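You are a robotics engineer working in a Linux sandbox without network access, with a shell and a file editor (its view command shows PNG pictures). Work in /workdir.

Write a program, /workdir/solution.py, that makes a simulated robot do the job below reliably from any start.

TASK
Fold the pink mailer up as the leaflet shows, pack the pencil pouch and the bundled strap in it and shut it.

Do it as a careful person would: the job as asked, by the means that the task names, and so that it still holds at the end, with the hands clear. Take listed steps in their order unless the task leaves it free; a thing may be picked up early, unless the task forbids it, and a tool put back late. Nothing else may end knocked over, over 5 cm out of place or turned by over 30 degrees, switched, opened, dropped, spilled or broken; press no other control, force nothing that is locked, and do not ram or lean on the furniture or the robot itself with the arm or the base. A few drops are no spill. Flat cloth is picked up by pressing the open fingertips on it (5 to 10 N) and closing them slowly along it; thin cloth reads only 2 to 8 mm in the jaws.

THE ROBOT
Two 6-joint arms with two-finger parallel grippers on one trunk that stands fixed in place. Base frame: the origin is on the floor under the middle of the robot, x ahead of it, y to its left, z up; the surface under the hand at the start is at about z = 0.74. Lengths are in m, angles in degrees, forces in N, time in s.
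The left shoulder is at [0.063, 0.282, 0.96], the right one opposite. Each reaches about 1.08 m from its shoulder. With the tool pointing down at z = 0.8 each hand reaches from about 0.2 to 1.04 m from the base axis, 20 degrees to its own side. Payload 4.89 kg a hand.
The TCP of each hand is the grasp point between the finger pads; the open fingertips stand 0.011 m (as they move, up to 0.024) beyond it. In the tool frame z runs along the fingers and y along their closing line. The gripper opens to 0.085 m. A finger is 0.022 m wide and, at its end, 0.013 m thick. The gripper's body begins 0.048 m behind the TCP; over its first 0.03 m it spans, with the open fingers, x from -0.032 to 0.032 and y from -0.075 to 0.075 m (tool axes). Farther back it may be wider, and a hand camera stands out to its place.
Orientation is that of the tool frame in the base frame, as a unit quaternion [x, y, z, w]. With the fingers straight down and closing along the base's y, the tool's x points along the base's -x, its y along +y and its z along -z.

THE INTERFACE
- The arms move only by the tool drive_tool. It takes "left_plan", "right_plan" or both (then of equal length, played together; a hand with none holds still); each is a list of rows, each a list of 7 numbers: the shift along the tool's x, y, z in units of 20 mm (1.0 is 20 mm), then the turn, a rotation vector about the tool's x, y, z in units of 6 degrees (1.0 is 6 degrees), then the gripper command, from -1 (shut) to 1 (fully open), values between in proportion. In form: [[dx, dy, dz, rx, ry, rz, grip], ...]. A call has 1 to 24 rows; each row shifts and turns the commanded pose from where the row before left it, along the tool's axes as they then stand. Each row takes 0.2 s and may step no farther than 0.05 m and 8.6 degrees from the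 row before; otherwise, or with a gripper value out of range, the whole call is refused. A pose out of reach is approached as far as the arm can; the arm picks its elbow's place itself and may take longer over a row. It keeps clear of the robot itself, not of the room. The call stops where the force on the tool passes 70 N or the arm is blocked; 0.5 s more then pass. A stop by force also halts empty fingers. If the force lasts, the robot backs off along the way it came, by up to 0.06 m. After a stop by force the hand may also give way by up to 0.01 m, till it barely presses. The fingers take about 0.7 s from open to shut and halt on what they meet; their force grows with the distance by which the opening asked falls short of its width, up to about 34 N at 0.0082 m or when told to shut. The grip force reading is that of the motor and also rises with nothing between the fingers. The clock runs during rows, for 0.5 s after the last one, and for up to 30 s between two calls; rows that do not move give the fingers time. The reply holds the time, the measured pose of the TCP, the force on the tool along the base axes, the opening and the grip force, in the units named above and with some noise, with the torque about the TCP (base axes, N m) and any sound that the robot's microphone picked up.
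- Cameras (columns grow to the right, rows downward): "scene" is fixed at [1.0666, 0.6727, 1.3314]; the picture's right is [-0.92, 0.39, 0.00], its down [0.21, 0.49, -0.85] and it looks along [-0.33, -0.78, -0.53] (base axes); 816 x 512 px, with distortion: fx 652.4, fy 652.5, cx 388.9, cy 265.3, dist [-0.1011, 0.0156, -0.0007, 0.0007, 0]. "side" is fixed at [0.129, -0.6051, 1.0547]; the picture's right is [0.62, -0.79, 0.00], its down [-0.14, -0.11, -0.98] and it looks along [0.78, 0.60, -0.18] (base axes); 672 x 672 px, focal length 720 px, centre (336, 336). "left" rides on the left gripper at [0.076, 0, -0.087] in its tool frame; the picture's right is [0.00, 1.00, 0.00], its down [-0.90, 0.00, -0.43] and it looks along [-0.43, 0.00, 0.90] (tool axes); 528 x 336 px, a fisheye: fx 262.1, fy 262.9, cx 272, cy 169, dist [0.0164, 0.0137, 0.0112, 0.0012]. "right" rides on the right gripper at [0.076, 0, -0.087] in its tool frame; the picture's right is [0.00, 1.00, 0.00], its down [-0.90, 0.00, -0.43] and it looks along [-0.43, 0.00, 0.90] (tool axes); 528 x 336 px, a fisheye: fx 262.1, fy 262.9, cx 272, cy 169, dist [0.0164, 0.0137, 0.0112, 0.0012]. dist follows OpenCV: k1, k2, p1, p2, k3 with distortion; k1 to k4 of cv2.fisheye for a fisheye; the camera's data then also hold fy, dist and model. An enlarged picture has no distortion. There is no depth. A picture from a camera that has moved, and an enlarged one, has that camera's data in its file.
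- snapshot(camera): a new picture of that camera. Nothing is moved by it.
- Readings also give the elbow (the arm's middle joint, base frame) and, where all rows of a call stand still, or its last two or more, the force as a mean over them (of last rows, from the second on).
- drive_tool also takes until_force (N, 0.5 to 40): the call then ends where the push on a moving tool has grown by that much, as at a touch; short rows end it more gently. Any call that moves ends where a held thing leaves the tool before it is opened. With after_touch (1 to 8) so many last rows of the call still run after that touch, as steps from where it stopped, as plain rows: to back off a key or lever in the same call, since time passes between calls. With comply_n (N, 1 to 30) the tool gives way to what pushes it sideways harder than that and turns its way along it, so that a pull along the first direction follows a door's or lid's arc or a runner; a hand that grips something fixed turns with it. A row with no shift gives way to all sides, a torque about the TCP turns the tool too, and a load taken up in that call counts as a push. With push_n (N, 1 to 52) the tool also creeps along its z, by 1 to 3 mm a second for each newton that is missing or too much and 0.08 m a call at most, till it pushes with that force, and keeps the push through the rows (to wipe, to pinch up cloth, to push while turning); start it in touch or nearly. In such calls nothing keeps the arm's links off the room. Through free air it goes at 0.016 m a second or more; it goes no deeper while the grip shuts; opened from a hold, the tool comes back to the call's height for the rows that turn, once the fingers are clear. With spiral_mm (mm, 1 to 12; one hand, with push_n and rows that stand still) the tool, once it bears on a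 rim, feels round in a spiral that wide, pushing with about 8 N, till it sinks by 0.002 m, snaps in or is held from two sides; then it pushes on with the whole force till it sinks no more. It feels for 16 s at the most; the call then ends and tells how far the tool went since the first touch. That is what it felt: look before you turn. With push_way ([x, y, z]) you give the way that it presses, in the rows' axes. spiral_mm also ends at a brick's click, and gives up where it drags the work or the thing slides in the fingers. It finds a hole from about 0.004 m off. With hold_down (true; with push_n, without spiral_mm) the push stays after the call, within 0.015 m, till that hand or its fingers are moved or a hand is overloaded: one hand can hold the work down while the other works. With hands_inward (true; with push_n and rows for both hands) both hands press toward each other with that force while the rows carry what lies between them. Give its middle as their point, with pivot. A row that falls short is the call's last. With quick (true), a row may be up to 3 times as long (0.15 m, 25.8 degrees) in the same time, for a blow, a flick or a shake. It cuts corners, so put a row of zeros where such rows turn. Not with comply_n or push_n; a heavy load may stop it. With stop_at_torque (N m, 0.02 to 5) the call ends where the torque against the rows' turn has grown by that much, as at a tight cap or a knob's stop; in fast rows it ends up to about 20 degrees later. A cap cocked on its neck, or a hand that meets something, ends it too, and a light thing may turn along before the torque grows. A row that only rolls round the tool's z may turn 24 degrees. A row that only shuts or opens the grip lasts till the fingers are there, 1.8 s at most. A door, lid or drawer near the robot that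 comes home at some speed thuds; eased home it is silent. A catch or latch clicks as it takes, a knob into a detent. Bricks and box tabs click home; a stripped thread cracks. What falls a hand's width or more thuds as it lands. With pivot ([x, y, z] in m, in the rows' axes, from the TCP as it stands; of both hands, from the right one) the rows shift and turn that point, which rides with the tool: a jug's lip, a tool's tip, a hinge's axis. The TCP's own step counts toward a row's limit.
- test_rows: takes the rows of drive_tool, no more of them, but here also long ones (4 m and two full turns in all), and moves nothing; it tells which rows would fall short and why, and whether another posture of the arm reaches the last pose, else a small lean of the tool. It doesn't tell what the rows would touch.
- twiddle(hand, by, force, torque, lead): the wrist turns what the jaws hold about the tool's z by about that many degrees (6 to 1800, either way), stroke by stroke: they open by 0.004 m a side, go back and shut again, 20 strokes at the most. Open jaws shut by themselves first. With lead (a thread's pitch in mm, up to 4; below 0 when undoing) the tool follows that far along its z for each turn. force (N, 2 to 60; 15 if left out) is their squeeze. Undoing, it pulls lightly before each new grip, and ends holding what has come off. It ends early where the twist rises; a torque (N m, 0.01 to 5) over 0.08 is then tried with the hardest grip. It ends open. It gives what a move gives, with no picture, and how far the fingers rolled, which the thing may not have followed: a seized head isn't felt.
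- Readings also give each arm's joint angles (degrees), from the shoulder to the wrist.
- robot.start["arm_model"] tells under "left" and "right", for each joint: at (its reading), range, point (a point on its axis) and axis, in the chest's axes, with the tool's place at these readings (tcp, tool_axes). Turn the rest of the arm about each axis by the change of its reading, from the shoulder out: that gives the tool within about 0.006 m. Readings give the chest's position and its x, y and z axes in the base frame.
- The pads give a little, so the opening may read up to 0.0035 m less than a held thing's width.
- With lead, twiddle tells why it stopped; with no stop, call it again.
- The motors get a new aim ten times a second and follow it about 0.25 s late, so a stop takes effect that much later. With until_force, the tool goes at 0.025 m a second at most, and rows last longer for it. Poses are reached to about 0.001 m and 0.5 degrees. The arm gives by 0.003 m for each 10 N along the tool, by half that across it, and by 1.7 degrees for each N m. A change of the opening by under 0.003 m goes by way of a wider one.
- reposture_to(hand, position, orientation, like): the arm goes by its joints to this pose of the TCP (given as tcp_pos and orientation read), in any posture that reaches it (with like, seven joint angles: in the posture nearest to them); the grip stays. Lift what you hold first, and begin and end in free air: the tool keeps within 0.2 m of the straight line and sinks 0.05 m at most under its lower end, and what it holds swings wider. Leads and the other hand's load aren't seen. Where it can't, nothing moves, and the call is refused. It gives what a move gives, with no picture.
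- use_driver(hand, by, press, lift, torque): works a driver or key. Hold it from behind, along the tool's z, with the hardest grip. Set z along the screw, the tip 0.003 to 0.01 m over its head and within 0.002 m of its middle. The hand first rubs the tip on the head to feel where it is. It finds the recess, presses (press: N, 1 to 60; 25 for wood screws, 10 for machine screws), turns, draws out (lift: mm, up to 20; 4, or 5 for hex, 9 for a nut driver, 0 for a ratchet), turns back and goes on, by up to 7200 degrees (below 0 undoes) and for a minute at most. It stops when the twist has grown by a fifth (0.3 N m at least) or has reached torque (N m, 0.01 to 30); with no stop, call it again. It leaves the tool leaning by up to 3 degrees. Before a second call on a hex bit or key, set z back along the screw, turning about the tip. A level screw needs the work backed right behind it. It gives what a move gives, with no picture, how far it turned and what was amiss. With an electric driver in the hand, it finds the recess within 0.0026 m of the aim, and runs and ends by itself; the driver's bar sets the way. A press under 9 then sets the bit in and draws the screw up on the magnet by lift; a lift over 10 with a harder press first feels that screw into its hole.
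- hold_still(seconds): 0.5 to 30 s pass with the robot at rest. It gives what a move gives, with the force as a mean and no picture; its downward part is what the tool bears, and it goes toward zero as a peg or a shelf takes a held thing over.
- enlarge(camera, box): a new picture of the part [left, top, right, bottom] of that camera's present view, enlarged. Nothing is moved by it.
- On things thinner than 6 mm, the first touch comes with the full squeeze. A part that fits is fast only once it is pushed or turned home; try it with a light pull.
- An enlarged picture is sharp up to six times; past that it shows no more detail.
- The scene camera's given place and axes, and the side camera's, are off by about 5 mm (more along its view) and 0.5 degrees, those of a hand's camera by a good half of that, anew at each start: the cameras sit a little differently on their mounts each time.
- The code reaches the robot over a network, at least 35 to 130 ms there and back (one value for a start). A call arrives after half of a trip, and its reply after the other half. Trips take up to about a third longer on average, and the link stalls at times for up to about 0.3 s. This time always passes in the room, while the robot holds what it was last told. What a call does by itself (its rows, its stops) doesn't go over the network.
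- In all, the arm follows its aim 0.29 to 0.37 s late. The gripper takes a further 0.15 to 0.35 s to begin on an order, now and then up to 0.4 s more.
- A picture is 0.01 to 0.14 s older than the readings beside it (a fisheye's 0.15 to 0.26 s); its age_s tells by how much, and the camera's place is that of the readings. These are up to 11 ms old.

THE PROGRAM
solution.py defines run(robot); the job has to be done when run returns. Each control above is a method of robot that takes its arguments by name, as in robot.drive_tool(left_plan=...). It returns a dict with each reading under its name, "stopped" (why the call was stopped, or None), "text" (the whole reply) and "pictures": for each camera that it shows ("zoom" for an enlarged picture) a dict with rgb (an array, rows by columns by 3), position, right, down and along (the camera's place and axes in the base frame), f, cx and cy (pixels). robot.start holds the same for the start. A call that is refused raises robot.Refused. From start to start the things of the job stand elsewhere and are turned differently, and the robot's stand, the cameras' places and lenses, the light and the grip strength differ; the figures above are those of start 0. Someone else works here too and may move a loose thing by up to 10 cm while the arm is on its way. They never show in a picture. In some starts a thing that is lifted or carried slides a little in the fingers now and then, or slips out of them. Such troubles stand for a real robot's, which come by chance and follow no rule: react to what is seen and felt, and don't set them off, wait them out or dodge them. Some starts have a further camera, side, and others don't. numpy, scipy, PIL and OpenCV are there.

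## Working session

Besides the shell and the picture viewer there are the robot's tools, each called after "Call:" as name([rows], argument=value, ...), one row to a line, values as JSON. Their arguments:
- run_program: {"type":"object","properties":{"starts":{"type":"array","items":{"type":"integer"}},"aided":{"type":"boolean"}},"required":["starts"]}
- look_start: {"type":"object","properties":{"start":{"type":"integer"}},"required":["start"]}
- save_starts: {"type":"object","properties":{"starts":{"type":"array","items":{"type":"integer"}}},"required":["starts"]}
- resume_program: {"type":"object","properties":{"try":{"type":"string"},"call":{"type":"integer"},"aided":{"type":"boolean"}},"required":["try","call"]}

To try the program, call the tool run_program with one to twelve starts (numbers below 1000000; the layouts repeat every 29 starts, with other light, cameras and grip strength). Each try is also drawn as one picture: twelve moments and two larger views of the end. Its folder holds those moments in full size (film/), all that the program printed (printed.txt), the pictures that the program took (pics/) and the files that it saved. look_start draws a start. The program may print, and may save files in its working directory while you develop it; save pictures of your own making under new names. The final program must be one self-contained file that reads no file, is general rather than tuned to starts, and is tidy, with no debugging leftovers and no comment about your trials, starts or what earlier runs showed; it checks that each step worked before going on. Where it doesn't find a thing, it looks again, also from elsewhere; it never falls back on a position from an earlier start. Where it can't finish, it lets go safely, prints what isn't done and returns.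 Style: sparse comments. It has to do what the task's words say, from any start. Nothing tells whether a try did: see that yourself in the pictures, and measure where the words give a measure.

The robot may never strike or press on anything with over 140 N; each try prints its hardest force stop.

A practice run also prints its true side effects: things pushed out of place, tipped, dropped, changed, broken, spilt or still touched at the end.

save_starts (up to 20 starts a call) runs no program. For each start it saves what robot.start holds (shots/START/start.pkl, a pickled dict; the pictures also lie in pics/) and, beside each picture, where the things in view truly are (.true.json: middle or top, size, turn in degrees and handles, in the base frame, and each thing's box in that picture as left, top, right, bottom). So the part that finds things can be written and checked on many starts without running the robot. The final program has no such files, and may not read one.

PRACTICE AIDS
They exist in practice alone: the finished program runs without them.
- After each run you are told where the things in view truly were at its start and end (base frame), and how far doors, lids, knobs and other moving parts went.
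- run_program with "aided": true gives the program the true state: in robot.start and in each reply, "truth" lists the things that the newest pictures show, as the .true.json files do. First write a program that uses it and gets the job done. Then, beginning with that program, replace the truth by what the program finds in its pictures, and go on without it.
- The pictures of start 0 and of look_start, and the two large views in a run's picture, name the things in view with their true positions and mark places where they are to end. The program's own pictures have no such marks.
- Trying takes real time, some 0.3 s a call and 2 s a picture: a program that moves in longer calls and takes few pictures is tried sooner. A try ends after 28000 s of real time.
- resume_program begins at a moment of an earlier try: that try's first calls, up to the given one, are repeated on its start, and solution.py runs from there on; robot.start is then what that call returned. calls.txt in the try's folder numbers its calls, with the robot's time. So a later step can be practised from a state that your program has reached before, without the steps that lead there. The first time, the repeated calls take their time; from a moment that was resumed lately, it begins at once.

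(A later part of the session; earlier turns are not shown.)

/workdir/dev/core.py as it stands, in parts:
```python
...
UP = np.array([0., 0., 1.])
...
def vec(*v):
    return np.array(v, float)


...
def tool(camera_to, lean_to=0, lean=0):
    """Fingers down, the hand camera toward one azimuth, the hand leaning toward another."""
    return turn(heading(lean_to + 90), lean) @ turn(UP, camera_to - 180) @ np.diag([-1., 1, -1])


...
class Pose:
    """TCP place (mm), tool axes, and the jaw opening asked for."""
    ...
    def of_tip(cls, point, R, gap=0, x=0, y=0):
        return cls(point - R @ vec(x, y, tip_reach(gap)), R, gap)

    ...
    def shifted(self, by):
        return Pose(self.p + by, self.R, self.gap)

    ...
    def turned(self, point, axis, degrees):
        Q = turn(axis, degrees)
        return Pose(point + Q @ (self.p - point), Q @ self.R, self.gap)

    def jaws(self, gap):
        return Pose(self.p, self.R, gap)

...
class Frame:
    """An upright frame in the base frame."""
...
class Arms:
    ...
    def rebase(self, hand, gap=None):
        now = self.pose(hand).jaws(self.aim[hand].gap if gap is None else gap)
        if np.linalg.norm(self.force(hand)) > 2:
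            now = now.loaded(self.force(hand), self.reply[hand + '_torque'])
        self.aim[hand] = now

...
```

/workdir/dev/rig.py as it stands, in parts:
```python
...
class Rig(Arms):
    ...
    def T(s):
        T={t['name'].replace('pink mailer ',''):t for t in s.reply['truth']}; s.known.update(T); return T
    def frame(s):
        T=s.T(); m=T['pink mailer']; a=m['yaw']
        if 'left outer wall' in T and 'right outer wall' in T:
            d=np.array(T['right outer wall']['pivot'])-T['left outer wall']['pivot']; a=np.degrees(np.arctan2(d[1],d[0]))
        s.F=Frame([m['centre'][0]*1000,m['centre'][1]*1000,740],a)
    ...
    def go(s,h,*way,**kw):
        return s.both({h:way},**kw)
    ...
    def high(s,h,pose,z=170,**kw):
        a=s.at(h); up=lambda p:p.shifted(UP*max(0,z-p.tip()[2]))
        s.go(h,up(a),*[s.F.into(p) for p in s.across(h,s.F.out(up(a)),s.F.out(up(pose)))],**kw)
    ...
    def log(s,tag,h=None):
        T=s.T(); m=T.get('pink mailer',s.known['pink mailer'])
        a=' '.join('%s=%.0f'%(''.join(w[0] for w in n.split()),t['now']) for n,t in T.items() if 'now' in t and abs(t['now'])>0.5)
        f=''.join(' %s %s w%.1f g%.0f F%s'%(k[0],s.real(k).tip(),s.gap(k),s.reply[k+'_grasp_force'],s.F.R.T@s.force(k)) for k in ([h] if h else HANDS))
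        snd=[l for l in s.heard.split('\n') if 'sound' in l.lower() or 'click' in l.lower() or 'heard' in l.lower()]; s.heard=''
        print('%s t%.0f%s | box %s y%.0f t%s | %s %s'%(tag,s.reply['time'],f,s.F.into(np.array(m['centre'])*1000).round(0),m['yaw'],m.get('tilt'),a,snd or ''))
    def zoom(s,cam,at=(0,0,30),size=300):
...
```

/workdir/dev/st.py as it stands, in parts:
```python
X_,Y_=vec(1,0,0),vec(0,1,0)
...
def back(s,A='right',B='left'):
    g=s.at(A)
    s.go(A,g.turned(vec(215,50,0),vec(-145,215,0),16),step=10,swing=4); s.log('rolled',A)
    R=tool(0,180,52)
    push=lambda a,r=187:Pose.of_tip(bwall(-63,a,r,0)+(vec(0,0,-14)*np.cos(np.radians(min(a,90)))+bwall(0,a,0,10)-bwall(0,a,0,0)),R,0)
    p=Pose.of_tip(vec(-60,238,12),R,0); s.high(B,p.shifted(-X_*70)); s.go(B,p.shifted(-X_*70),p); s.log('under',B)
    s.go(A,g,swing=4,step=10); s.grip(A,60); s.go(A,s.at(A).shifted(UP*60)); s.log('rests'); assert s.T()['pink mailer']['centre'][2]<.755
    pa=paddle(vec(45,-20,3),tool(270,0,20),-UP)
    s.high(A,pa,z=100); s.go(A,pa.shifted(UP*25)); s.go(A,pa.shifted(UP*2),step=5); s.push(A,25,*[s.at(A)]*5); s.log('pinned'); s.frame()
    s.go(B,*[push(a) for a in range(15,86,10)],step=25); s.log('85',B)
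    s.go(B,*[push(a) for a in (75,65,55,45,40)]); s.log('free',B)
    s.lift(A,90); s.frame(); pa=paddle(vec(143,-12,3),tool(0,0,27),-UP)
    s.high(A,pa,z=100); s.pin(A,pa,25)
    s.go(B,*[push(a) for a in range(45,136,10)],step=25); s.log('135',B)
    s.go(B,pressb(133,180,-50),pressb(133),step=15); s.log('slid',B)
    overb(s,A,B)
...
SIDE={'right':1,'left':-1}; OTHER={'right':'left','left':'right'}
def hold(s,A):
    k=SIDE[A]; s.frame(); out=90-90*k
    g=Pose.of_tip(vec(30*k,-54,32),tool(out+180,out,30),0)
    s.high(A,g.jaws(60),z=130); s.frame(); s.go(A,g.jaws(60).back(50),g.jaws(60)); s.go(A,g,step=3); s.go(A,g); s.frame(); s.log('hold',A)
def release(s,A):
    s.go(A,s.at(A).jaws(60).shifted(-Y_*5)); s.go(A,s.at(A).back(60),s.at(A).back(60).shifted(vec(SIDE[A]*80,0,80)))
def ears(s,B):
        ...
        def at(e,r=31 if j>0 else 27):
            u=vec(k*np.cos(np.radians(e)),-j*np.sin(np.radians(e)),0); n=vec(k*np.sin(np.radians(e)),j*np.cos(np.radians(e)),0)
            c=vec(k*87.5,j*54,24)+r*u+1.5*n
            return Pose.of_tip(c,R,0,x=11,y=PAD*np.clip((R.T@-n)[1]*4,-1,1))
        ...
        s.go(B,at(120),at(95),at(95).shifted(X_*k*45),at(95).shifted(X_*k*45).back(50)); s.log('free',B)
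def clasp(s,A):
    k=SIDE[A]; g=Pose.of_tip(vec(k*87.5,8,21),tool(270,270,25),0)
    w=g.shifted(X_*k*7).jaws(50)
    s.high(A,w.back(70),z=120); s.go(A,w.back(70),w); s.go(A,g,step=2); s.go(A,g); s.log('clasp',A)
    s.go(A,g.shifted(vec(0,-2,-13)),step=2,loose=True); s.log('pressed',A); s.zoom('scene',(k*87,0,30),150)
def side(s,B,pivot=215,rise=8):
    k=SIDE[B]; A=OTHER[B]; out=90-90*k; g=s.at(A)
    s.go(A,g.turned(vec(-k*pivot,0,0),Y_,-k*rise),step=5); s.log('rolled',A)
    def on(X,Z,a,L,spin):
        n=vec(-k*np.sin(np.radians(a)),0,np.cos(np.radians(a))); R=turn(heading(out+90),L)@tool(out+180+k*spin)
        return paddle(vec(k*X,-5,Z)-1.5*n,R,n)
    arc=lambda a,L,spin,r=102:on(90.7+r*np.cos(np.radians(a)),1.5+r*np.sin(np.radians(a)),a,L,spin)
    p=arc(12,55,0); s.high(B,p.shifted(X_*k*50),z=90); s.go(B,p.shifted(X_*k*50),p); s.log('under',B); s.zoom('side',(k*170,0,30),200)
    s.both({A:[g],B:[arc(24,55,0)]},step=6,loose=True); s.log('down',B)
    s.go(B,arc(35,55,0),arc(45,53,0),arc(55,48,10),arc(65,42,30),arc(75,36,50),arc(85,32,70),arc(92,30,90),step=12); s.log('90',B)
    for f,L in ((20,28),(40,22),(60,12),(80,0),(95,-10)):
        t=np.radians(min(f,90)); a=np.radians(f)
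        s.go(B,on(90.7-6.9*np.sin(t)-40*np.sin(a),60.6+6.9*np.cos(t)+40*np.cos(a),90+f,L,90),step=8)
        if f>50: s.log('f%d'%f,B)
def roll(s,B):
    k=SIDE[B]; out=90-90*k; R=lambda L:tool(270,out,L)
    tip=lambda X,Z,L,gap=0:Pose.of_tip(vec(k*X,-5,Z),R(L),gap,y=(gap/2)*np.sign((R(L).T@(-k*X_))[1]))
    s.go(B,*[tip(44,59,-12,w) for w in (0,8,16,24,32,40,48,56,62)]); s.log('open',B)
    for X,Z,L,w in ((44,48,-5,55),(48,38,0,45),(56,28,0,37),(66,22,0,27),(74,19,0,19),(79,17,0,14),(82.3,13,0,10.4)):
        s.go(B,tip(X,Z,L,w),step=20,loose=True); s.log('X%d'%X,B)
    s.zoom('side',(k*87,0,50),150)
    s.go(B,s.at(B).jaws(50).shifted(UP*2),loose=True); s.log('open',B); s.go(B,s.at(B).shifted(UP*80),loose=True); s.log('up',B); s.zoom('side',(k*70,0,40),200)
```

View /workdir/tmp/m.png

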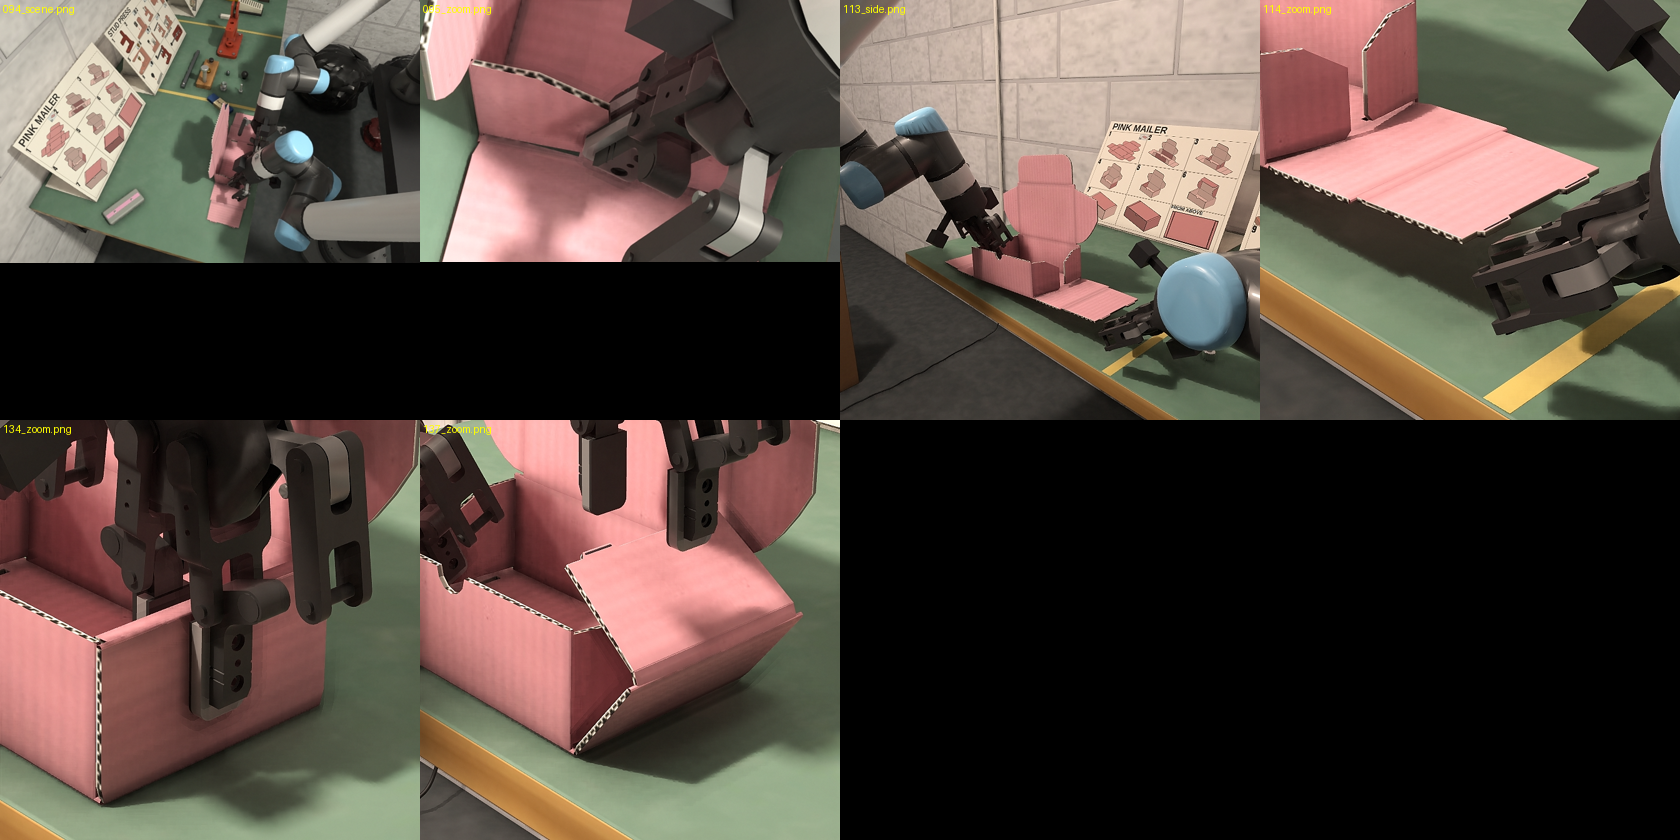

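```bash
cd /workdir; tail -22 runs/037_start3/calls.txt; python3 - <<'E'
import json
d=json.load(open('shots/3/pics/000_scene.true.json')) if __import__('os').path.exists('shots/3/pics/000_scene.true.json') else None
import glob
print(glob.glob('shots/3/*/*true*'),glob.glob('shots/3/*'))
for t in (d if isinstance(d,list) else d.get('things',[])):
    if 'wall' in t['name'] or 'tuck' in t['name'] or 'lid' in t['name']: print({k:v for k,v in t.items() if k!='box'})
E
```

```text
86 191.2 s snapshot
87 191.4 s enlarge
88 193.1 s drive_tool
89 197.6 s drive_tool
90 199.0 s drive_tool
91 200.5 s drive_tool
92 202.0 s drive_tool
93 203.6 s drive_tool
94 204.9 s drive_tool
95 207.6 s drive_tool
96 209.4 s drive_tool
97 211.1 s drive_tool
98 212.4 s drive_tool
99 213.6 s drive_tool
100 215.3 s drive_tool
101 217.1 s drive_tool
102 218.2 s drive_tool
103 219.3 s drive_tool
104 219.4 s enlarge
105 221.2 s drive_tool
106 222.5 s drive_tool
107 222.6 s enlarge
['shots/3/pics/000_side.true.json', 'shots/3/pics/000_scene.true.json', 'shots/3/pics/000_right.true.json', 'shots/3/pics/000_left.true.json'] ['shots/3/start.pkl', 'shots/3/pics']
{'name': 'pink mailer right inner wall', 'centre': [0.737, -0.084, 0.741], 'handles': [[0.736, -0.105, 0.741]], 'moves': 'turns', 'axis': [-1.0, 0.06, 0.0], 'pivot': [0.739, -0.055, 0.741], 'now': 0.0, 'shut_open': [90.0, 0.0]}
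{'name': 'pink mailer right wall top', 'centre': [0.739, -0.052, 0.741], 'moves': 'turns', 'axis': [-1.0, 0.06, 0.0], 'pivot': [0.739, -0.048, 0.741], 'now': 0.0, 'shut_open': [90.0, 0.0]}
{'name': 'pink mailer left inner wall', 'centre': [0.76, 0.286, 0.741], 'handles': [[0.762, 0.308, 0.741]], 'moves': 'turns', 'axis': [1.0, -0.06, 0.0], 'pivot': [0.759, 0.257, 0.741], 'now': 0.0, 'shut_open': [90.0, 0.0]}
{'name': 'pink mailer left wall top', 'centre': [0.758, 0.254, 0.741], 'moves': 'turns', 'axis': [1.0, -0.06, 0.0], 'pivot': [0.758, 0.251, 0.741], 'now': 0.0, 'shut_open': [90.0, 0.0]}
{'name': 'pink mailer left outer wall', 'centre': [0.756, 0.221, 0.741], 'moves': 'turns', 'axis': [1.0, -0.06, 0.0], 'pivot': [0.754, 0.192, 0.741], 'now': -0.0, 'shut_open': [90.0, 0.0]}
{'name': 'pink mailer right outer wall', 'centre': [0.741, -0.019, 0.741], 'moves': 'turns', 'axis': [-1.0, 0.06, 0.0], 'pivot': [0.743, 0.011, 0.741], 'now': -0.0, 'shut_open': [90.0, 0.0]}
{'name': 'pink mailer front wall', 'centre': [0.666, 0.106, 0.741], 'moves': 'turns', 'axis': [0.06, 1.0, 0.0], 'pivot': [0.695, 0.105, 0.741], 'now': 0.0, 'shut_open': [90.0, 0.0]}
```

```bash
cd /workdir
cat > dev/x3.py <<'E'

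def roll2(s,B):
    k=SIDE[B]; out=90-90*k; R=lambda L:tool(270,out,L)
    tip=lambda X,Z,L,gap=0:Pose.of_tip(vec(k*X,-5,Z),R(L),gap,y=(gap/2)*np.sign((R(L).T@(-k*X_))[1]))
    s.go(B,*[tip(*p) for p in ((44,48,-5,55),(48,38,0,46),(51,26,0,43),(54,16,0,39))],step=20,loose=True); s.log('deep',B)
    for X,Z,L,w in ((63,16,0,30),(72,17,0,21),(78,19,0,15),(82.3,21,0,10.4),(84,21,0,6)):
        s.go(B,tip(X,Z,L,w),step=20,loose=True); s.log('X%d'%X,B)
    s.zoom('side',(k*87,0,50),150)
    s.go(B,s.at(B).jaws(50).shifted(UP*2),loose=True); s.log('open',B); s.go(B,s.at(B).shifted(UP*80),loose=True); s.log('up',B); s.zoom('side',(k*70,0,40),200)
def run(robot):
    s=Rig(robot); roll2(s,'right')
E
cat dev/core.py dev/rig.py dev/st.py dev/x3.py > solution.py
```

```text
(no output)
```

Call:
resume_program(try="037_start3", call=95, aided=true)

```text
start 3: the program ran to its end; ended at 221 s after 11 calls; force stops 0; side effects: order box left front ear is still touched; order box left back ear is still touched; picture: runs/038_start3/film.png
truly, at the start (base frame, m): pink mailer middle [0.749, 0.101, 0.741], turned -94.0 degrees; pencil pouch middle [0.968, 0.3, 0.749], turned -123.0 degrees; pink mailer inside top [0.753, 0.101, 0.743], turned -94.0 degrees; bundled strap middle [0.779, -0.179, 0.748], turned -32.0 degrees; pink mailer left front ear middle [0.674, 0.217, 0.741], turned to -0.0 degrees (shut 90.0, open 0.0); pivot pin middle [0.715, -0.27, 0.763], turned -90.0 degrees; pink mailer right inner wall middle [0.737, -0.084, 0.741], turned to 0.0 degrees (shut 90.0, open 0.0); pink mailer right front ear middle [0.66, -0.005, 0.741], turned to -0.0 degrees (shut 90.0, open 0.0); pink mailer right wall top middle [0.739, -0.052,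 0.741], turned to 0.0 degrees (shut 90.0, open 0.0); pink mailer left inner wall middle [0.76, 0.286, 0.741], turned to 0.0 degrees (shut 90.0, open 0.0); ball grip middle [0.715, -0.355, 0.758], turned -90.0 degrees; pink mailer left wall top middle [0.758, 0.254, 0.741], turned to 0.0 degrees (shut 90.0, open 0.0); return spring middle [0.785, -0.27, 0.755], turned -90.0 degrees; pink mailer left outer wall middle [0.756, 0.221, 0.741], turned to -0.0 degrees (shut 90.0, open 0.0); pink mailer right outer wall middle [0.741, -0.019, 0.741], turned to -0.0 degrees (shut 90.0, open 0.0); pink mailer front wall middle [0.666, 0.106, 0.741], turned to 0.0 degrees (shut 90.0, open 0.0)
truly, at the end (base frame, m): pink mailer middle [0.664, 0.054, 0.741], turned -91.0 degrees; pencil pouch middle [0.968, 0.3, 0.749], turned -123.0 degrees; pink mailer inside top [0.668, 0.054, 0.743], turned -91.0 degrees; bundled strap middle [0.779, -0.179, 0.748], turned -32.0 degrees; pink mailer left front ear middle [0.636, 0.142, 0.769], turned to 89.5 degrees (shut 90.0, open 0.0); pink mailer left back ear middle [0.697, 0.141, 0.771], turned to 89.4 degrees (shut 90.0, open 0.0); pink mailer left outer wall middle [0.666, 0.174, 0.742], turned to 0.9 degrees (shut 90.0, open 0.0); pink mailer right inner wall middle [0.662, -0.048, 0.806], turned to 63.5 degrees (shut 90.0, open 0.0); pink mailer right lid wing middle [0.721, -0.048, 0.853], turned to -1.2 degrees (shut 90.0, open 0.0); pink mailer left wall top middle [0.667, 0.207, 0.742], turned to 1.0 degrees (shut 90.0, open 0.0); pink mailer right wall top middle [0.662, -0.074, 0.791], turned to 40.5 degrees (shut 90.0, open 0.0); pink mailer right front ear middle [0.633, -0.034, 0.769], turned to 87.9 degrees (shut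 90.0, open 0.0); pink mailer front wall middle [0.611, 0.055, 0.771], turned to 91.8 degrees (shut 90.0, open 0.0); pink mailer left lid wing middle [0.724, 0.154, 0.853], turned to 1.2 degrees (shut 90.0, open 0.0); pink mailer left inner wall middle [0.667, 0.24, 0.744], turned to 0.7 degrees (shut 90.0, open 0.0); pink mailer right back ear middle [0.694, -0.036, 0.771], turned to 84.4 degrees (shut 90.0, open 0.0)
truly, parts that move: pink mailer left front ear turns from 90 (shut) to 0 (open) degrees: -0 at the start, -0 to 91.9 on the way, 89.5 at the end; pink mailer right inner wall turns from 90 (shut) to 0 (open) degrees: 0 at the start, -0.7 to 113.4 on the way, 63.5 at the end; pink mailer right front ear turns from 90 (shut) to 0 (open) degrees: -0 at the start, -0.7 to 155.1 on the way, 87.9 at the end; pink mailer right wall top turns from 90 (shut) to 0 (open) degrees: 0 at the start, -1.2 to 71.2 on the way, 40.5 at the end; pink mailer left inner wall turns from 90 (shut) to 0 (open) degrees: 0 at the start, 0 to 0.7 on the way, 0.7 at the end; pink mailer left wall top turns from 90 (shut) to 0 (open) degrees: 0 at the start, 0 to 1 on the way, 1 at the end; pink mailer left outer wall turns from 90 (shut) to 0 (open) degrees: -0 at the start, -0 to 2.7 on the way, 0.9 at the end; pink mailer right outer wall turns from 90 (shut) to 0 (open) degrees: -0 at the start, -5.2 to 90.4 on the way, 50.8 at the end
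deep t209 r [74.  -6.3 15.3] w39.3 g0 F[-2.2 -0.3 -0.6] | box [0. 0. 1.] y-91 t0 | riw=78 row=90 lfe=90 rfe=90 rwt=71 lbe=90 rbe=90 low=1 lwt=1 fw=91 bw=87 llw=1 
X63 t210 r [78.1 -4.3 15.7] w28.8 g1 F[-0.9  0.1 -0.6] | box [-0.  1.  1.] y-91 t0 | riw=86 row=90 rwt=71 lfe=90 rfe=90 lbe=90 rbe=89 low=1 lwt=1 fw=91 bw=87 rlw=-1 
X72 t212 r [82.5 -5.4 16.9] w21.4 g0 F[-1.5 -0.4 -1.2] | box [-0.  1.  2.] y-91 t0 | riw=95 row=89 rwt=71 rfe=90 lfe=90 lbe=90 rbe=89 low=1 lwt=1 fw=91 rlw=-1 llw=1 
X78 t214 r [85.5 -5.  19.2] w14.9 g1 F[-2.3  0.4 -0.6] | box [-0.  1.  2.] y-91 t0 | riw=105 row=90 rwt=68 lfe=90 rfe=90 lbe=90 rbe=89 low=1 lwt=1 rlw=-1 fw=92 llw=1 
X82 t216 r [87.5 -4.7 20.8] w10.7 g1 F[-1.8  1.2 -1.5] | box [-0.  1.  3.] y-91 t1 | riw=110 row=90 rwt=69 lfe=90 rfe=90 lbe=90 rbe=90 low=1 lwt=1 rlw=-1 fw=92 llw=1 
X84 t217 r [87.4 -4.7 20.3] w9.2 g16 F[-2.5  0.9 -0.5] | box [-0.  1.  2.] y-91 t0 | riw=113 row=90 rwt=66 lfe=90 rfe=90 lbe=90 rbe=90 low=1 lwt=1 rlw=-1 fw=92 llw=1 
open t219 r [87.3 -5.  26.7] w50.3 g1 F[-0.1 -0.   0.8] | box [-0.  1.  1.] y-91 t0 | rwt=58 row=87 riw=91 lfe=90 lbe=90 rbe=89 low=1 lwt=1 rlw=-1 fw=92 llw=1 liw=1 
up t221 r [ 87.8  -6.1 106.1] w50.3 g0 F[ 0.4  0.3 -0.7] | box [-0.  1.  1.] y-91 t0 | lfe=90 lbe=89 low=1 riw=64 rlw=-1 lwt=1 rwt=40 fw=92 llw=1 liw=1 rbe=84 row=51
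```

```bash
cd /workdir; tail -12 runs/038_start3/calls.txt; cat > dev/x3.py <<'E'

def run(robot):
    s=Rig(robot); B='right'; k=1; out=0; R=lambda L:tool(270,out,L)
    tip=lambda X,Z,L,gap=0:Pose.of_tip(vec(k*X,-5,Z),R(L),gap)
    s.log('start',B)
    s.go(B,tip(87.3,21,0,15),tip(87.3,32,0,15),step=20,loose=True); s.log('up',B)
    s.go(B,tip(87.3,32,0,6),step=20,loose=True); s.log('shut',B)
    for Z in (29,26,23,20,17,14):
        s.go(B,tip(87.3,Z,0,6),step=20,loose=True); s.log('Z%d'%Z,B)
    s.zoom('side',(k*87,0,50),150)
    s.go(B,s.at(B).jaws(50).shifted(UP*2),loose=True); s.log('open',B); s.go(B,s.at(B).shifted(UP*80),loose=True); s.log('up',B); s.zoom('side',(k*70,0,40),200)
E
cat dev/core.py dev/rig.py dev/st.py dev/x3.py > solution.py
```

```text
95 207.3 s drive_tool
96 209.1 s drive_tool
97 210.2 s drive_tool
98 212.0 s drive_tool
99 213.9 s drive_tool
100 215.7 s drive_tool
101 217.4 s drive_tool
102 217.5 s snapshot
103 217.6 s enlarge
104 219.4 s drive_tool
105 220.7 s drive_tool
106 220.8 s enlarge
```

Call:
resume_program(try="038_start3", call=100, aided=true)

```text
start 3: the program ran to its end; ended at 229 s after 13 calls; force stops 0; side effects: order box left front ear is still touched; order box left back ear is still touched; picture: runs/039_start3/film.png
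truly, at the start (base frame, m): pink mailer middle [0.749, 0.101, 0.741], turned -94.0 degrees; pencil pouch middle [0.968, 0.3, 0.749], turned -123.0 degrees; pink mailer inside top [0.753, 0.101, 0.743], turned -94.0 degrees; bundled strap middle [0.779, -0.179, 0.748], turned -32.0 degrees; pink mailer left front ear middle [0.674, 0.217, 0.741], turned to -0.0 degrees (shut 90.0, open 0.0); pivot pin middle [0.715, -0.27, 0.763], turned -90.0 degrees; pink mailer right inner wall middle [0.737, -0.084, 0.741], turned to 0.0 degrees (shut 90.0, open 0.0); pink mailer right front ear middle [0.66, -0.005, 0.741], turned to -0.0 degrees (shut 90.0, open 0.0); pink mailer right wall top middle [0.739, -0.052, 0.741], turned to 0.0 degrees (shut 90.0, open 0.0); pink mailer left inner wall middle [0.76, 0.286, 0.741], turned to 0.0 degrees (shut 90.0, open 0.0); ball grip middle [0.715, -0.355, 0.758], turned -90.0 degrees; pink mailer left wall top middle [0.758, 0.254, 0.741], turned to 0.0 degrees (shut 90.0, open 0.0); return spring middle [0.785, -0.27, 0.755], turned -90.0 degrees; pink mailer left outer wall middle [0.756, 0.221, 0.741], turned to -0.0 degrees (shut 90.0, open 0.0); pink mailer right outer wall middle [0.741, -0.019, 0.741], turned to -0.0 degrees (shut 90.0, open 0.0); pink mailer front wall middle [0.666, 0.106, 0.741], turned to 0.0 degrees (shut 90.0, open 0.0)
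truly, at the end (base frame, m): pink mailer middle [0.665, 0.053, 0.742], turned -91.0 degrees; pencil pouch middle [0.968, 0.3, 0.749], turned -123.0 degrees; pink mailer inside top [0.669, 0.053, 0.743], turned -91.0 degrees; bundled strap middle [0.779, -0.179, 0.748], turned -32.0 degrees; pink mailer left front ear middle [0.636, 0.142, 0.769], turned to 89.2 degrees (shut 90.0, open 0.0); pink mailer left back ear middle [0.697, 0.141, 0.771], turned to 89.2 degrees (shut 90.0, open 0.0); pink mailer left outer wall middle [0.666, 0.174, 0.742], turned to 0.8 degrees (shut 90.0, open 0.0); pink mailer right inner wall middle [0.664, -0.047, 0.805], turned to 67.2 degrees (shut 90.0, open 0.0); pink mailer right lid wing middle [0.723, -0.048, 0.854], turned to -1.1 degrees (shut 90.0, open 0.0); pink mailer left wall top middle [0.666, 0.207, 0.742], turned to 0.9 degrees (shut 90.0, open 0.0); pink mailer right wall top middle [0.663, -0.074, 0.792], turned to 40.6 degrees (shut 90.0, open 0.0); pink mailer right front ear middle [0.634, -0.035, 0.77], turned to 87.6 degrees (shut 90.0, open 0.0); pink mailer right back ear middle [0.696, -0.037, 0.771], turned to 84.2 degrees (shut 90.0, open 0.0); pink mailer right outer wall middle [0.664, -0.056, 0.765], turned to 51.3 degrees (shut 90.0, open 0.0); pink mailer front wall middle [0.611, 0.054, 0.771], turned to 91.4 degrees (shut 90.0, open 0.0); pink mailer left lid wing middle [0.724, 0.154, 0.853], turned to 1.2 degrees (shut 90.0, open 0.0)
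truly, parts that move: pink mailer left front ear turns from 90 (shut) to 0 (open) degrees: -0 at the start, -0 to 90.1 on the way, 89.2 at the end; pink mailer right inner wall turns from 90 (shut) to 0 (open) degrees: 0 at the start, 0 to 115 on the way, 67.2 at the end; pink mailer right front ear turns from 90 (shut) to 0 (open) degrees: -0 at the start, -0 to 87.6 on the way, 87.6 at the end; pink mailer right wall top turns from 90 (shut) to 0 (open) degrees: 0 at the start, 0 to 71.2 on the way, 40.6 at the end; pink mailer left inner wall turns from 90 (shut) to 0 (open) degrees: 0 at the start, 0 to 0.7 on the way, 0.7 at the end; pink mailer left wall top turns from 90 (shut) to 0 (open) degrees: 0 at the start, 0 to 1 on the way, 0.9 at the end; pink mailer left outer wall turns from 90 (shut) to 0 (open) degrees: -0 at the start, -0 to 1 on the way, 0.8 at the end; pink mailer right outer wall turns from 90 (shut) to 0 (open) degrees: -0 at the start, -0 to 90.2 on the way, 51.3 at the end
start t216 r [86.6 -5.9 21.5] w10.8 g2 F[-0.3 -0.5 -0.8] | box [0. 0. 2.] y-91 t1 | riw=110 row=90 rwt=68 lfe=89 lbe=89 rbe=90 low=1 lwt=1 rlw=-1 fw=91 llw=1 liw=1 
up t217 r [87.4 -4.4 31.8] w15.3 g0 F[-2.3 -0.5 -1.4] | box [1. 1. 4.] y-90 t1 | rwt=63 riw=109 row=90 lfe=88 lbe=88 rbe=90 low=1 lwt=1 rlw=-1 fw=91 liw=1 llw=1 
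shut t218 r [88.1 -4.2 31. ] w9.7 g14 F[-0.7 -0.4 -0.8] | box [1. 1. 3.] y-90 t1 | rwt=65 riw=115 row=90 lfe=88 lbe=88 rbe=90 low=1 lwt=1 rlw=-1 llw=1 liw=1 fw=91 
Z29 t220 r [86.7 -5.6 29.3] w9.2 g14 F[ 0.7 -0.1  0. ] | box [0. 0. 2.] y-91 t1 | rwt=65 riw=115 row=90 lfe=89 lbe=89 rbe=90 low=1 lwt=1 rlw=-1 fw=91 llw=1 liw=1 
Z26 t221 r [86.9 -5.5 27.5] w9.2 g14 F[-2.5 -1.5  2.9] | box [-1. -0.  1.] y-91 t0 | rwt=66 riw=114 row=90 lfe=90 lbe=90 rbe=90 low=1 lwt=1 rlw=-1 fw=91 llw=1 liw=1 
Z23 t222 r [86.9 -5.5 27.5] w9.2 g14 F[-0.9 -2.7  8.7] | box [-1. -0.  2.] y-91 t0 | rwt=66 riw=114 row=90 lfe=90 lbe=90 rbe=90 low=1 lwt=1 rlw=-1 fw=91 llw=1 liw=1 
Z20 t223 r [87.  -5.3 27.5] w9.2 g14 F[ 0.2 -7.3 15.7] | box [-1. -0.  2.] y-91 t0 | rwt=66 riw=114 row=90 lfe=90 lbe=90 rbe=90 low=1 lwt=1 rlw=-1 fw=91 llw=1 liw=1 
Z17 t224 r [87.  -4.8 26.2] w9.2 g14 F[ 1.2 -7.1 19.1] | box [-1. -0.  2.] y-91 t0 | rwt=67 riw=113 row=90 lfe=90 lbe=90 rbe=90 low=1 lwt=1 rlw=-1 fw=91 llw=1 liw=1 
Z14 t225 r [87.1 -4.3 23.9] w9.2 g15 F[ 0.9 -5.5 21. ] | box [-1. -0.  2.] y-91 t0 | rwt=68 riw=112 row=90 lfe=90 lbe=90 rbe=90 low=1 lwt=1 rlw=-1 fw=91 llw=1 liw=1 
open t227 r [86.7 -5.  19.5] w50.1 g0 F[-0.7  0.6  0.3] | box [-1. -0.  2.] y-91 t0 | row=88 riw=96 rwt=58 lfe=90 lbe=90 rbe=89 low=1 lwt=1 rlw=-1 fw=91 llw=1 liw=1 
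up t229 r [ 87.7  -4.2 100.2] w50.1 g0 F[-0.3  0.4 -0.2] | box [-0.  1.  2.] y-91 t0 | lfe=89 lbe=89 low=1 riw=67 rlw=-1 lwt=1 rwt=41 rbe=84 row=51 fw=91 llw=1 liw=1
```

```bash
cd /workdir; ls runs/039_start3/pics | tail -5; python3 - <<'E'
from PIL import Image
import glob
a=Image.open(sorted(glob.glob('runs/039_start3/pics/*zoom.png'))[-2]); b=Image.open('runs/037_start3/pics/114_zoom.png'); c=Image.open(sorted(glob.glob('runs/037_start3/pics/*zoom.png'))[-2])
M=Image.new('RGB',(1500,750)); M.paste(a.crop((0,200,400,600)).resize((750,750),Image.LANCZOS),(0,0)); M.paste(b.crop((60,120,460,420)).resize((750,562),Image.LANCZOS),(750,0)); M.save('tmp/m.png'); print(a.size,b.size)
E
```

```text
143_side.png
144_zoom.json
144_zoom.png
148_zoom.json
148_zoom.png
(672, 672) (672, 672)
```

View /workdir/tmp/m.png

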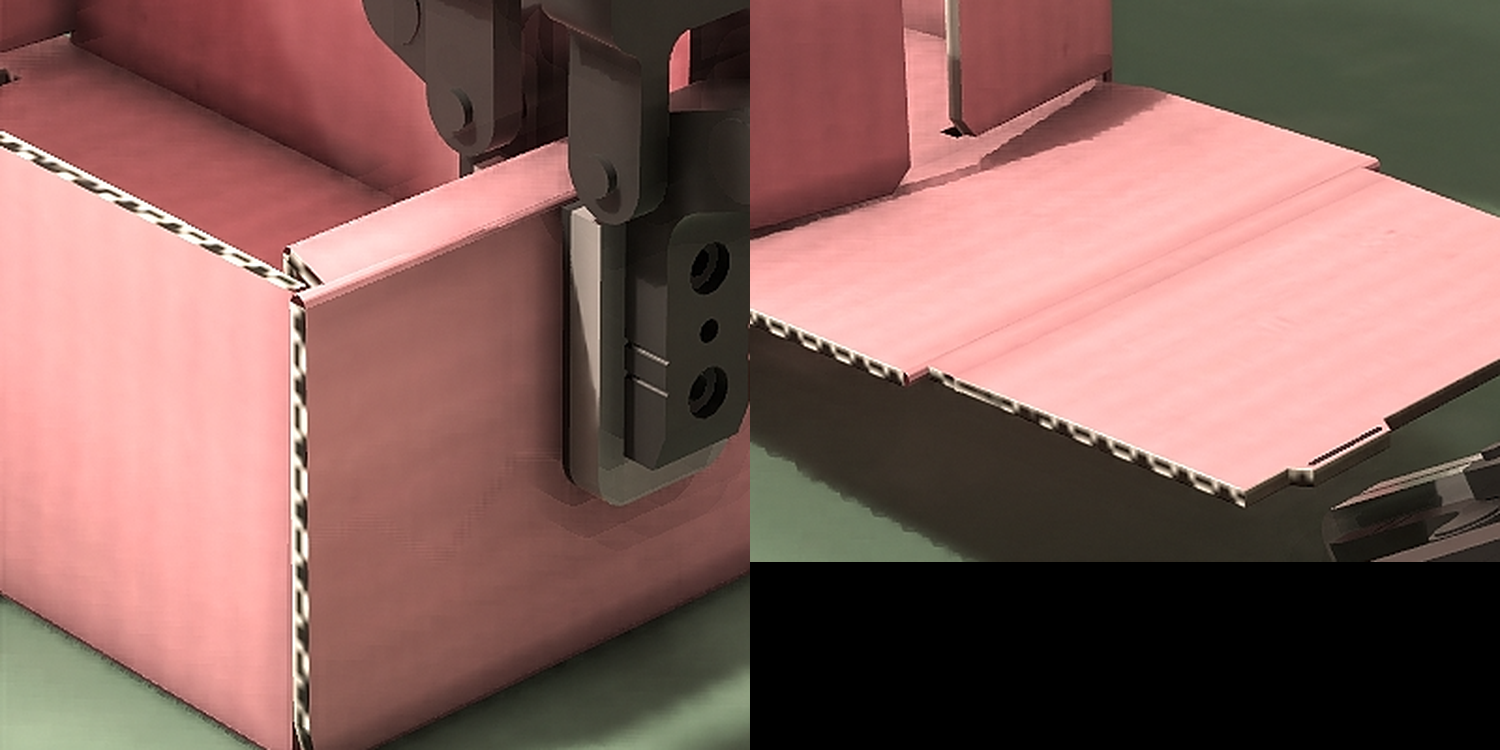

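```bash
cd /workdir; for r in 029 030 031 033 034 035; do echo == $r; grep -h "wt=[5-9]" runs/${r}_start3/printed.txt | sed 's/ t[0-9]* .*|.*|/ /' | grep -o -E "^[A-Za-z0-9]+|(fw|bw|[lr]wt|[lr]iw|[lr]ow)=[0-9]{2,3}" | tr '\n' ' ' | cut -c1-700; echo; done; tail -3 runs/036_start3/calls.txt
```

```text
== 029
open riw=39 rwt=65 fw=90 row=85 bw=64 f110 riw=58 rwt=58 row=87 fw=90 bw=64 f125 riw=76 rwt=53 row=87 fw=90 bw=64 

== 030

== 031

== 033
f80 riw=20 fw=90 rwt=64 row=90 bw=77 f100 riw=32 fw=90 rwt=69 row=90 bw=77 open riw=29 rwt=74 fw=90 row=84 bw=78 f110 riw=41 rwt=70 row=87 fw=90 bw=78 f125 rwt=70 riw=57 row=89 fw=90 bw=79 f140 riw=72 rwt=69 row=88 fw=90 bw=79 f155 riw=88 rwt=67 row=88 fw=90 bw=79 f170 riw=104 row=89 rwt=64 fw=90 bw=80 shut riw=117 row=90 rwt=63 fw=90 bw=81 open row=88 riw=94 rwt=58 fw=90 bw=81 

== 034
start riw=119 row=90 rwt=61 fw=90 bw=80 push10 riw=119 row=90 rwt=61 fw=90 bw=81 push18 riw=119 row=90 rwt=61 fw=90 bw=81 push26 riw=118 row=90 rwt=61 fw=90 bw=81 push35 riw=116 row=90 rwt=64 fw=90 bw=81 open row=88 riw=100 rwt=56 fw=89 bw=81 

== 035
start riw=32 fw=90 rwt=69 row=89 bw=76 slid riw=32 rwt=72 fw=90 row=72 bw=77 push8 riw=36 rwt=69 fw=90 row=72 bw=77 push16 riw=48 rwt=61 fw=90 row=73 bw=77 back riw=52 fw=89 rwt=58 row=80 bw=80 open riw=50 fw=89 row=41 rwt=54 bw=80 f110 riw=56 fw=90 row=42 rwt=62 bw=79 f125 riw=52 rwt=64 row=65 fw=90 bw=86 f140 riw=56 row=64 rwt=60 fw=90 bw=86 f155 riw=62 row=61 rwt=56 fw=90 bw=86 f165 riw=60 row=57 rwt=58 fw=90 bw=86 f172 riw=60 row=54 rwt=59 fw=90 bw=86 f178 riw=60 row=54 rwt=59 fw=90 bw=87 open riw=58 row=48 rwt=62 fw=90 bw=86 

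103 222.2 s drive_tool
104 223.6 s drive_tool
105 223.7 s enlarge
```

```bash
cd /workdir
python3 - <<'E'
s=open('dev/st.py').read()
a=s.index('def hold('); b=s.index('def release(')
s=s[:a]+'''def hold(s,A,a=87):
    k=SIDE[A]; s.frame(); out=90-90*k
    g=Pose.of_tip(vec(30*k,-54,32),tool(out+180,out,30),0).turned(vec(0,-54,1.5),X_,90-a)
    s.high(A,g.jaws(60),z=130); s.frame(); s.go(A,g.jaws(60).back(50),g.jaws(60)); s.go(A,g,step=3); s.go(A,g); s.frame(); s.log('hold',A)
'''+s[b:]
a=s.index('def clasp('); b=s.index('def side(')
s=s[:a]+'''def clasp(s,A):
    k=SIDE[A]; R=tool(270,270,25); e=Pose.of_tip(vec(k*87.5,30,24),R,0); w=e.shifted(X_*k*7).jaws(50)
    s.high(A,w.back(70),z=120); s.go(A,w.back(70),w); s.go(A,e,step=2); s.go(A,e); s.log('ear',A)
    e=e.turned(vec(0,54,1.5),X_,12); s.go(A,e,step=2,swing=2,loose=True); s.log('drawn',A)
    s.go(A,e.jaws(24),loose=True); s.log('let',A); s.rebase(A)
    g=Pose.of_tip(vec(k*87.5,7,14),R,0)
    s.go(A,g.jaws(24),step=8); s.go(A,g,step=2); s.go(A,g); s.log('clasp',A)
'''+s[b:]
a=s.index('def roll(')
s=s[:a]+'''def roll(s,B):
    k=SIDE[B]; out=90-90*k; R=lambda L:tool(270,out,L)
    tip=lambda X,Z,L,gap=0:Pose.of_tip(vec(k*X,-5,Z),R(L),gap,y=(gap/2)*np.sign((R(L).T@(-k*X_))[1]))
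    s.go(B,*[tip(44,59,-12,w) for w in (0,8,16,24,32,40,48,56,62)]); s.log('open',B)
    s.go(B,*[tip(*p) for p in ((44,48,-5,55),(48,38,0,46),(51,26,0,43),(54,15,0,39))],step=20,loose=True); s.log('deep',B)
    for X,Z,L,w in ((63,15,0,30),(70,16,0,23),(75,18,0,18),(79,19,0,14),(82.6,19,0,10)):
        s.go(B,tip(X,Z,L,w),step=20,loose=True); s.log('X%d'%X,B)
    s.zoom('side',(k*87,0,50),150)
    s.go(B,s.at(B).jaws(50).shifted(UP*2),loose=True); s.log('open',B); s.go(B,s.at(B).shifted(UP*80),loose=True); s.log('up',B); s.zoom('side',(k*70,0,40),200)
'''
s=s.replace("s.log('under',B); s.zoom('side',(k*170,0,30),200)","pass").replace("; s.log('rolled',A)\n    def on","\n    def on").replace("if f>50: s.log('f%d'%f,B)","if f>90: s.log('f%d'%f,B)")
open('dev/st.py','w').write(s)
r=open('dev/rig.py').read()
r=r.replace("if 'now' in t and abs(t['now'])>0.5)","if 'now' in t and abs(t['now'])>2.5)")
open('dev/rig.py','w').write(r)
E
cat > dev/x3.py <<'E'

def run(robot):
    s=Rig(robot); s.F=Frame([670,60,740],-90); back(s); hold(s,'right'); ears(s,'left'); clasp(s,'left'); release(s,'right'); s.frame(); ears(s,'right'); side(s,'right'); roll(s,'right')
E
cat dev/core.py dev/rig.py dev/st.py dev/x3.py > solution.py
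```

```text
(no output)
```

Call:
resume_program(try="025_start3", call=25, aided=true)

```text
start 3: the program ran to its end; ended at 229 s after 82 calls; force stops 0; side effects: order box left back ear is still touched; picture: runs/040_start3/film.png
truly, at the start (base frame, m): pink mailer middle [0.749, 0.101, 0.741], turned -94.0 degrees; pencil pouch middle [0.968, 0.3, 0.749], turned -123.0 degrees; pink mailer inside top [0.753, 0.101, 0.743], turned -94.0 degrees; bundled strap middle [0.779, -0.179, 0.748], turned -32.0 degrees; pink mailer left front ear middle [0.674, 0.217, 0.741], turned to -0.0 degrees (shut 90.0, open 0.0); pivot pin middle [0.715, -0.27, 0.763], turned -90.0 degrees; pink mailer right inner wall middle [0.737, -0.084, 0.741], turned to 0.0 degrees (shut 90.0, open 0.0); pink mailer right front ear middle [0.66, -0.005, 0.741], turned to -0.0 degrees (shut 90.0, open 0.0); pink mailer right wall top middle [0.739, -0.052, 0.741], turned to 0.0 degrees (shut 90.0, open 0.0); pink mailer left inner wall middle [0.76, 0.286, 0.741], turned to 0.0 degrees (shut 90.0, open 0.0); ball grip middle [0.715, -0.355, 0.758], turned -90.0 degrees; pink mailer left wall top middle [0.758, 0.254, 0.741], turned to 0.0 degrees (shut 90.0, open 0.0); return spring middle [0.785, -0.27, 0.755], turned -90.0 degrees; pink mailer left outer wall middle [0.756, 0.221, 0.741], turned to -0.0 degrees (shut 90.0, open 0.0); pink mailer right outer wall middle [0.741, -0.019, 0.741], turned to -0.0 degrees (shut 90.0, open 0.0); pink mailer front wall middle [0.666, 0.106, 0.741], turned to 0.0 degrees (shut 90.0, open 0.0)
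truly, at the end (base frame, m): pink mailer middle [0.74, 0.039, 0.745], turned -50.0 degrees; pencil pouch middle [0.968, 0.3, 0.749], turned -123.0 degrees; pink mailer inside top [0.743, 0.042, 0.747], turned -50.0 degrees; bundled strap middle [0.779, -0.181, 0.748], turned -33.0 degrees; pink mailer left outer wall middle [0.662, 0.131, 0.747], turned to 0.3 degrees (shut 90.0, open 0.0); pink mailer left back ear middle [0.702, 0.142, 0.777], turned to 48.0 degrees (shut 90.0, open 0.0); pink mailer left wall top middle [0.641, 0.156, 0.747], turned to 0.1 degrees (shut 90.0, open 0.0); pink mailer left inner wall middle [0.62, 0.18, 0.748], turned to -0.0 degrees (shut 90.0, open 0.0); pink mailer left front ear middle [0.626, 0.073, 0.776], turned to 57.5 degrees (shut 90.0, open 0.0); pink mailer left lid wing middle [0.719, 0.152, 0.861], turned to 1.2 degrees (shut 90.0, open 0.0); pink mailer front wall middle [0.681, -0.012, 0.76], turned to 38.3 degrees (shut 90.0, open 0.0); pink mailer back wall middle [0.782, 0.074, 0.777], turned to 85.2 degrees (shut 90.0, open 0.0); pink mailer right front ear middle [0.754, -0.095, 0.758], turned to 0.1 degrees (shut 90.0, open 0.0); pink mailer lid middle [0.785, 0.076, 0.859], turned to 0.3 degrees (shut 90.0, open 0.0); pink mailer tuck flap middle [0.787, 0.076, 0.937], turned to 1.2 degrees (shut 90.0, open 0.0); pink mailer right lid wing middle [0.851, -0.001, 0.858], turned to -0.3 degrees (shut 90.0, open 0.0)
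truly, parts that move: pink mailer left front ear turns from 90 (shut) to 0 (open) degrees: -0 at the start, -6.4 to 144.5 on the way, 57.5 at the end; pink mailer right inner wall turns from 90 (shut) to 0 (open) degrees: 0 at the start, 0 to 0 on the way, -0 at the end; pink mailer right front ear turns from 90 (shut) to 0 (open) degrees: -0 at the start, -6.4 to 5.4 on the way, 0.1 at the end; pink mailer right wall top turns from 90 (shut) to 0 (open) degrees: 0 at the start, 0 to 1.5 on the way, 0.6 at the end; pink mailer left inner wall turns from 90 (shut) to 0 (open) degrees: 0 at the start, 0 to 0 on the way, -0 at the end; pink mailer left wall top turns from 90 (shut) to 0 (open) degrees: 0 at the start, 0 to 0.1 on the way, 0.1 at the end; pink mailer left outer wall turns from 90 (shut) to 0 (open) degrees: -0 at the start, -0 to 3.4 on the way, 0.3 at the end; pink mailer right outer wall turns from 90 (shut) to 0 (open) degrees: -0 at the start, -0.1 to 2.4 on the way, 0.5 at the end
 t0 | rbe=-11 lbe=-11 fw=70 bw=82 
hold t127 r [ 30.3 -55.5  33.2] w3.2 g19 F[-0.7  0.7  3. ] | box [0. 0. 1.] y-92 t0 | fw=87 bw=79 rbe=-11 lbe=-11 
free t140 l [-175.6   20.2   48. ] w0.1 g20 F[ 0.4 -0.3  0.1] | box [0. 0. 2.] y-92 t0 | fw=87 lbe=72 bw=78 rbe=-11 
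free t151 l [-177.3  -25.6   47.2] w0.1 g20 F[ 0.  -0.1  0.2] | box [0. 0. 2.] y-92 t0 | fw=87 lfe=74 lbe=72 bw=76 rbe=-11 
ear t160 l [-87.6  29.8  23.8] w3.0 g19 F[-1.   1.3  0.1] | box [0. 0. 2.] y-92 t0 | lbe=90 fw=87 lfe=74 bw=75 
drawn t162 l [-87.4  26.1  19.1] w3.0 g18 F[ 0.1 -1.8 -0.3] | box [0. 0. 2.] y-92 t0 | lbe=90 lfe=68 fw=87 bw=86 
let t163 l [-86.4  26.2  18.1] w24.0 g0 F[-0.6  0.5  0.7] | box [0. 0. 2.] y-92 t0 | lbe=79 fw=87 lfe=57 bw=83 
clasp t168 l [-87.3   6.8  13.1] w2.8 g19 F[-1.5 -0.2  0.4] | box [0. 0. 2.] y-92 t0 | lfe=56 lbe=90 fw=87 bw=81 
  ! off right 4.8 [0.1 0.  0.3] 
  ! off right 4.1 [ 0.3  0.  -0.6] 
free t182 r [178.5  22.1  46.1] w0.1 g19 F[1.4 0.9 0.3] | box [-3. -4.  2.] y-94 t0 | lbe=92 lfe=57 rbe=-29 fw=70 bw=81 
free t193 r [176.8 -25.7  45.8] w0.1 g19 F[-0.4 -0.4  0.9] | box [-3. -3.  1.] y-94 t0 | lbe=92 lfe=57 fw=70 bw=81 
down t200 r [191.8  -4.9  33.3] w0.1 g19 F[ 0.7 -0.1  0. ] | box [16. 56.  6.] y-58 t4 | lbe=57 lfe=57 bw=85 fw=70 
90 t204 r [ 93.   -4.  101.5] w0.1 g19 F[0.4 0.2 1. ] | box [16. 56.  6.] y-58 t4 | lbe=57 lfe=57 fw=70 bw=85 
f95 t212 r [48.7 -6.2 59.9] w0.1 g19 F[ 0.6 -0.7  2.3] | box [16. 57.  3.] y-58 t1 | lbe=57 fw=70 lfe=57 bw=82 
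open t214 r [73.5 -5.4 64.5] w62.1 g0 F[ 0.2 -0.9  0.6] | box [16. 57.  3.] y-58 t1 | lbe=57 fw=67 lfe=57 bw=83 
deep t217 r [75.7 -2.8 17.7] w40.7 g7 F[ 6.6 -0.6  6.2] | box [ 1. 70.  3.] y-50 t1 | fw=22 lbe=64 lfe=57 bw=81 
X63 t218 r [79.8 -3.8 15.1] w30.8 g3 F[1.8 0.  2.7] | box [ 4. 73.  3.] y-49 t2 | lbe=60 fw=15 lfe=57 bw=81 
  (lost)
X70 t220 r [82.1 -5.1 16. ] w23.3 g0 F[-0.3  1.4  1.2] | box [14. 74.  5.] y-49 t4 | lbe=48 fw=16 lfe=57 bw=84 
X75 t222 r [83.5 -5.2 18.4] w18.1 g0 F[ 0.3 -0.8  0. ] | box [14. 74.  5.] y-49 t3 | lbe=48 fw=18 lfe=57 bw=84 
X79 t224 r [86.6 -4.5 18.9] w14.0 g0 F[0.2 1.1 1.6] | box [14. 75.  5.] y-49 t4 | lbe=48 fw=19 lfe=58 bw=84 
X82 t226 r [87.8 -4.6 19.1] w9.4 g0 F[-0.2  0.1 -0.1] | box [14. 75.  5.] y-49 t3 | lbe=48 fw=19 lfe=58 bw=84 
open t228 r [87.6 -4.5 23.6] w49.6 g0 F[0.4 0.9 0.2] | box [14. 74.  5.] y-49 t3 | lbe=48 fw=27 lfe=58 bw=84 
up t229 r [ 89.3  -2.9 103.6] w49.6 g0 F[ 0.2 -0.6  0.5] | box [14. 74.  5.] y-50 t3 | lbe=48 lfe=58 fw=38 bw=85
```

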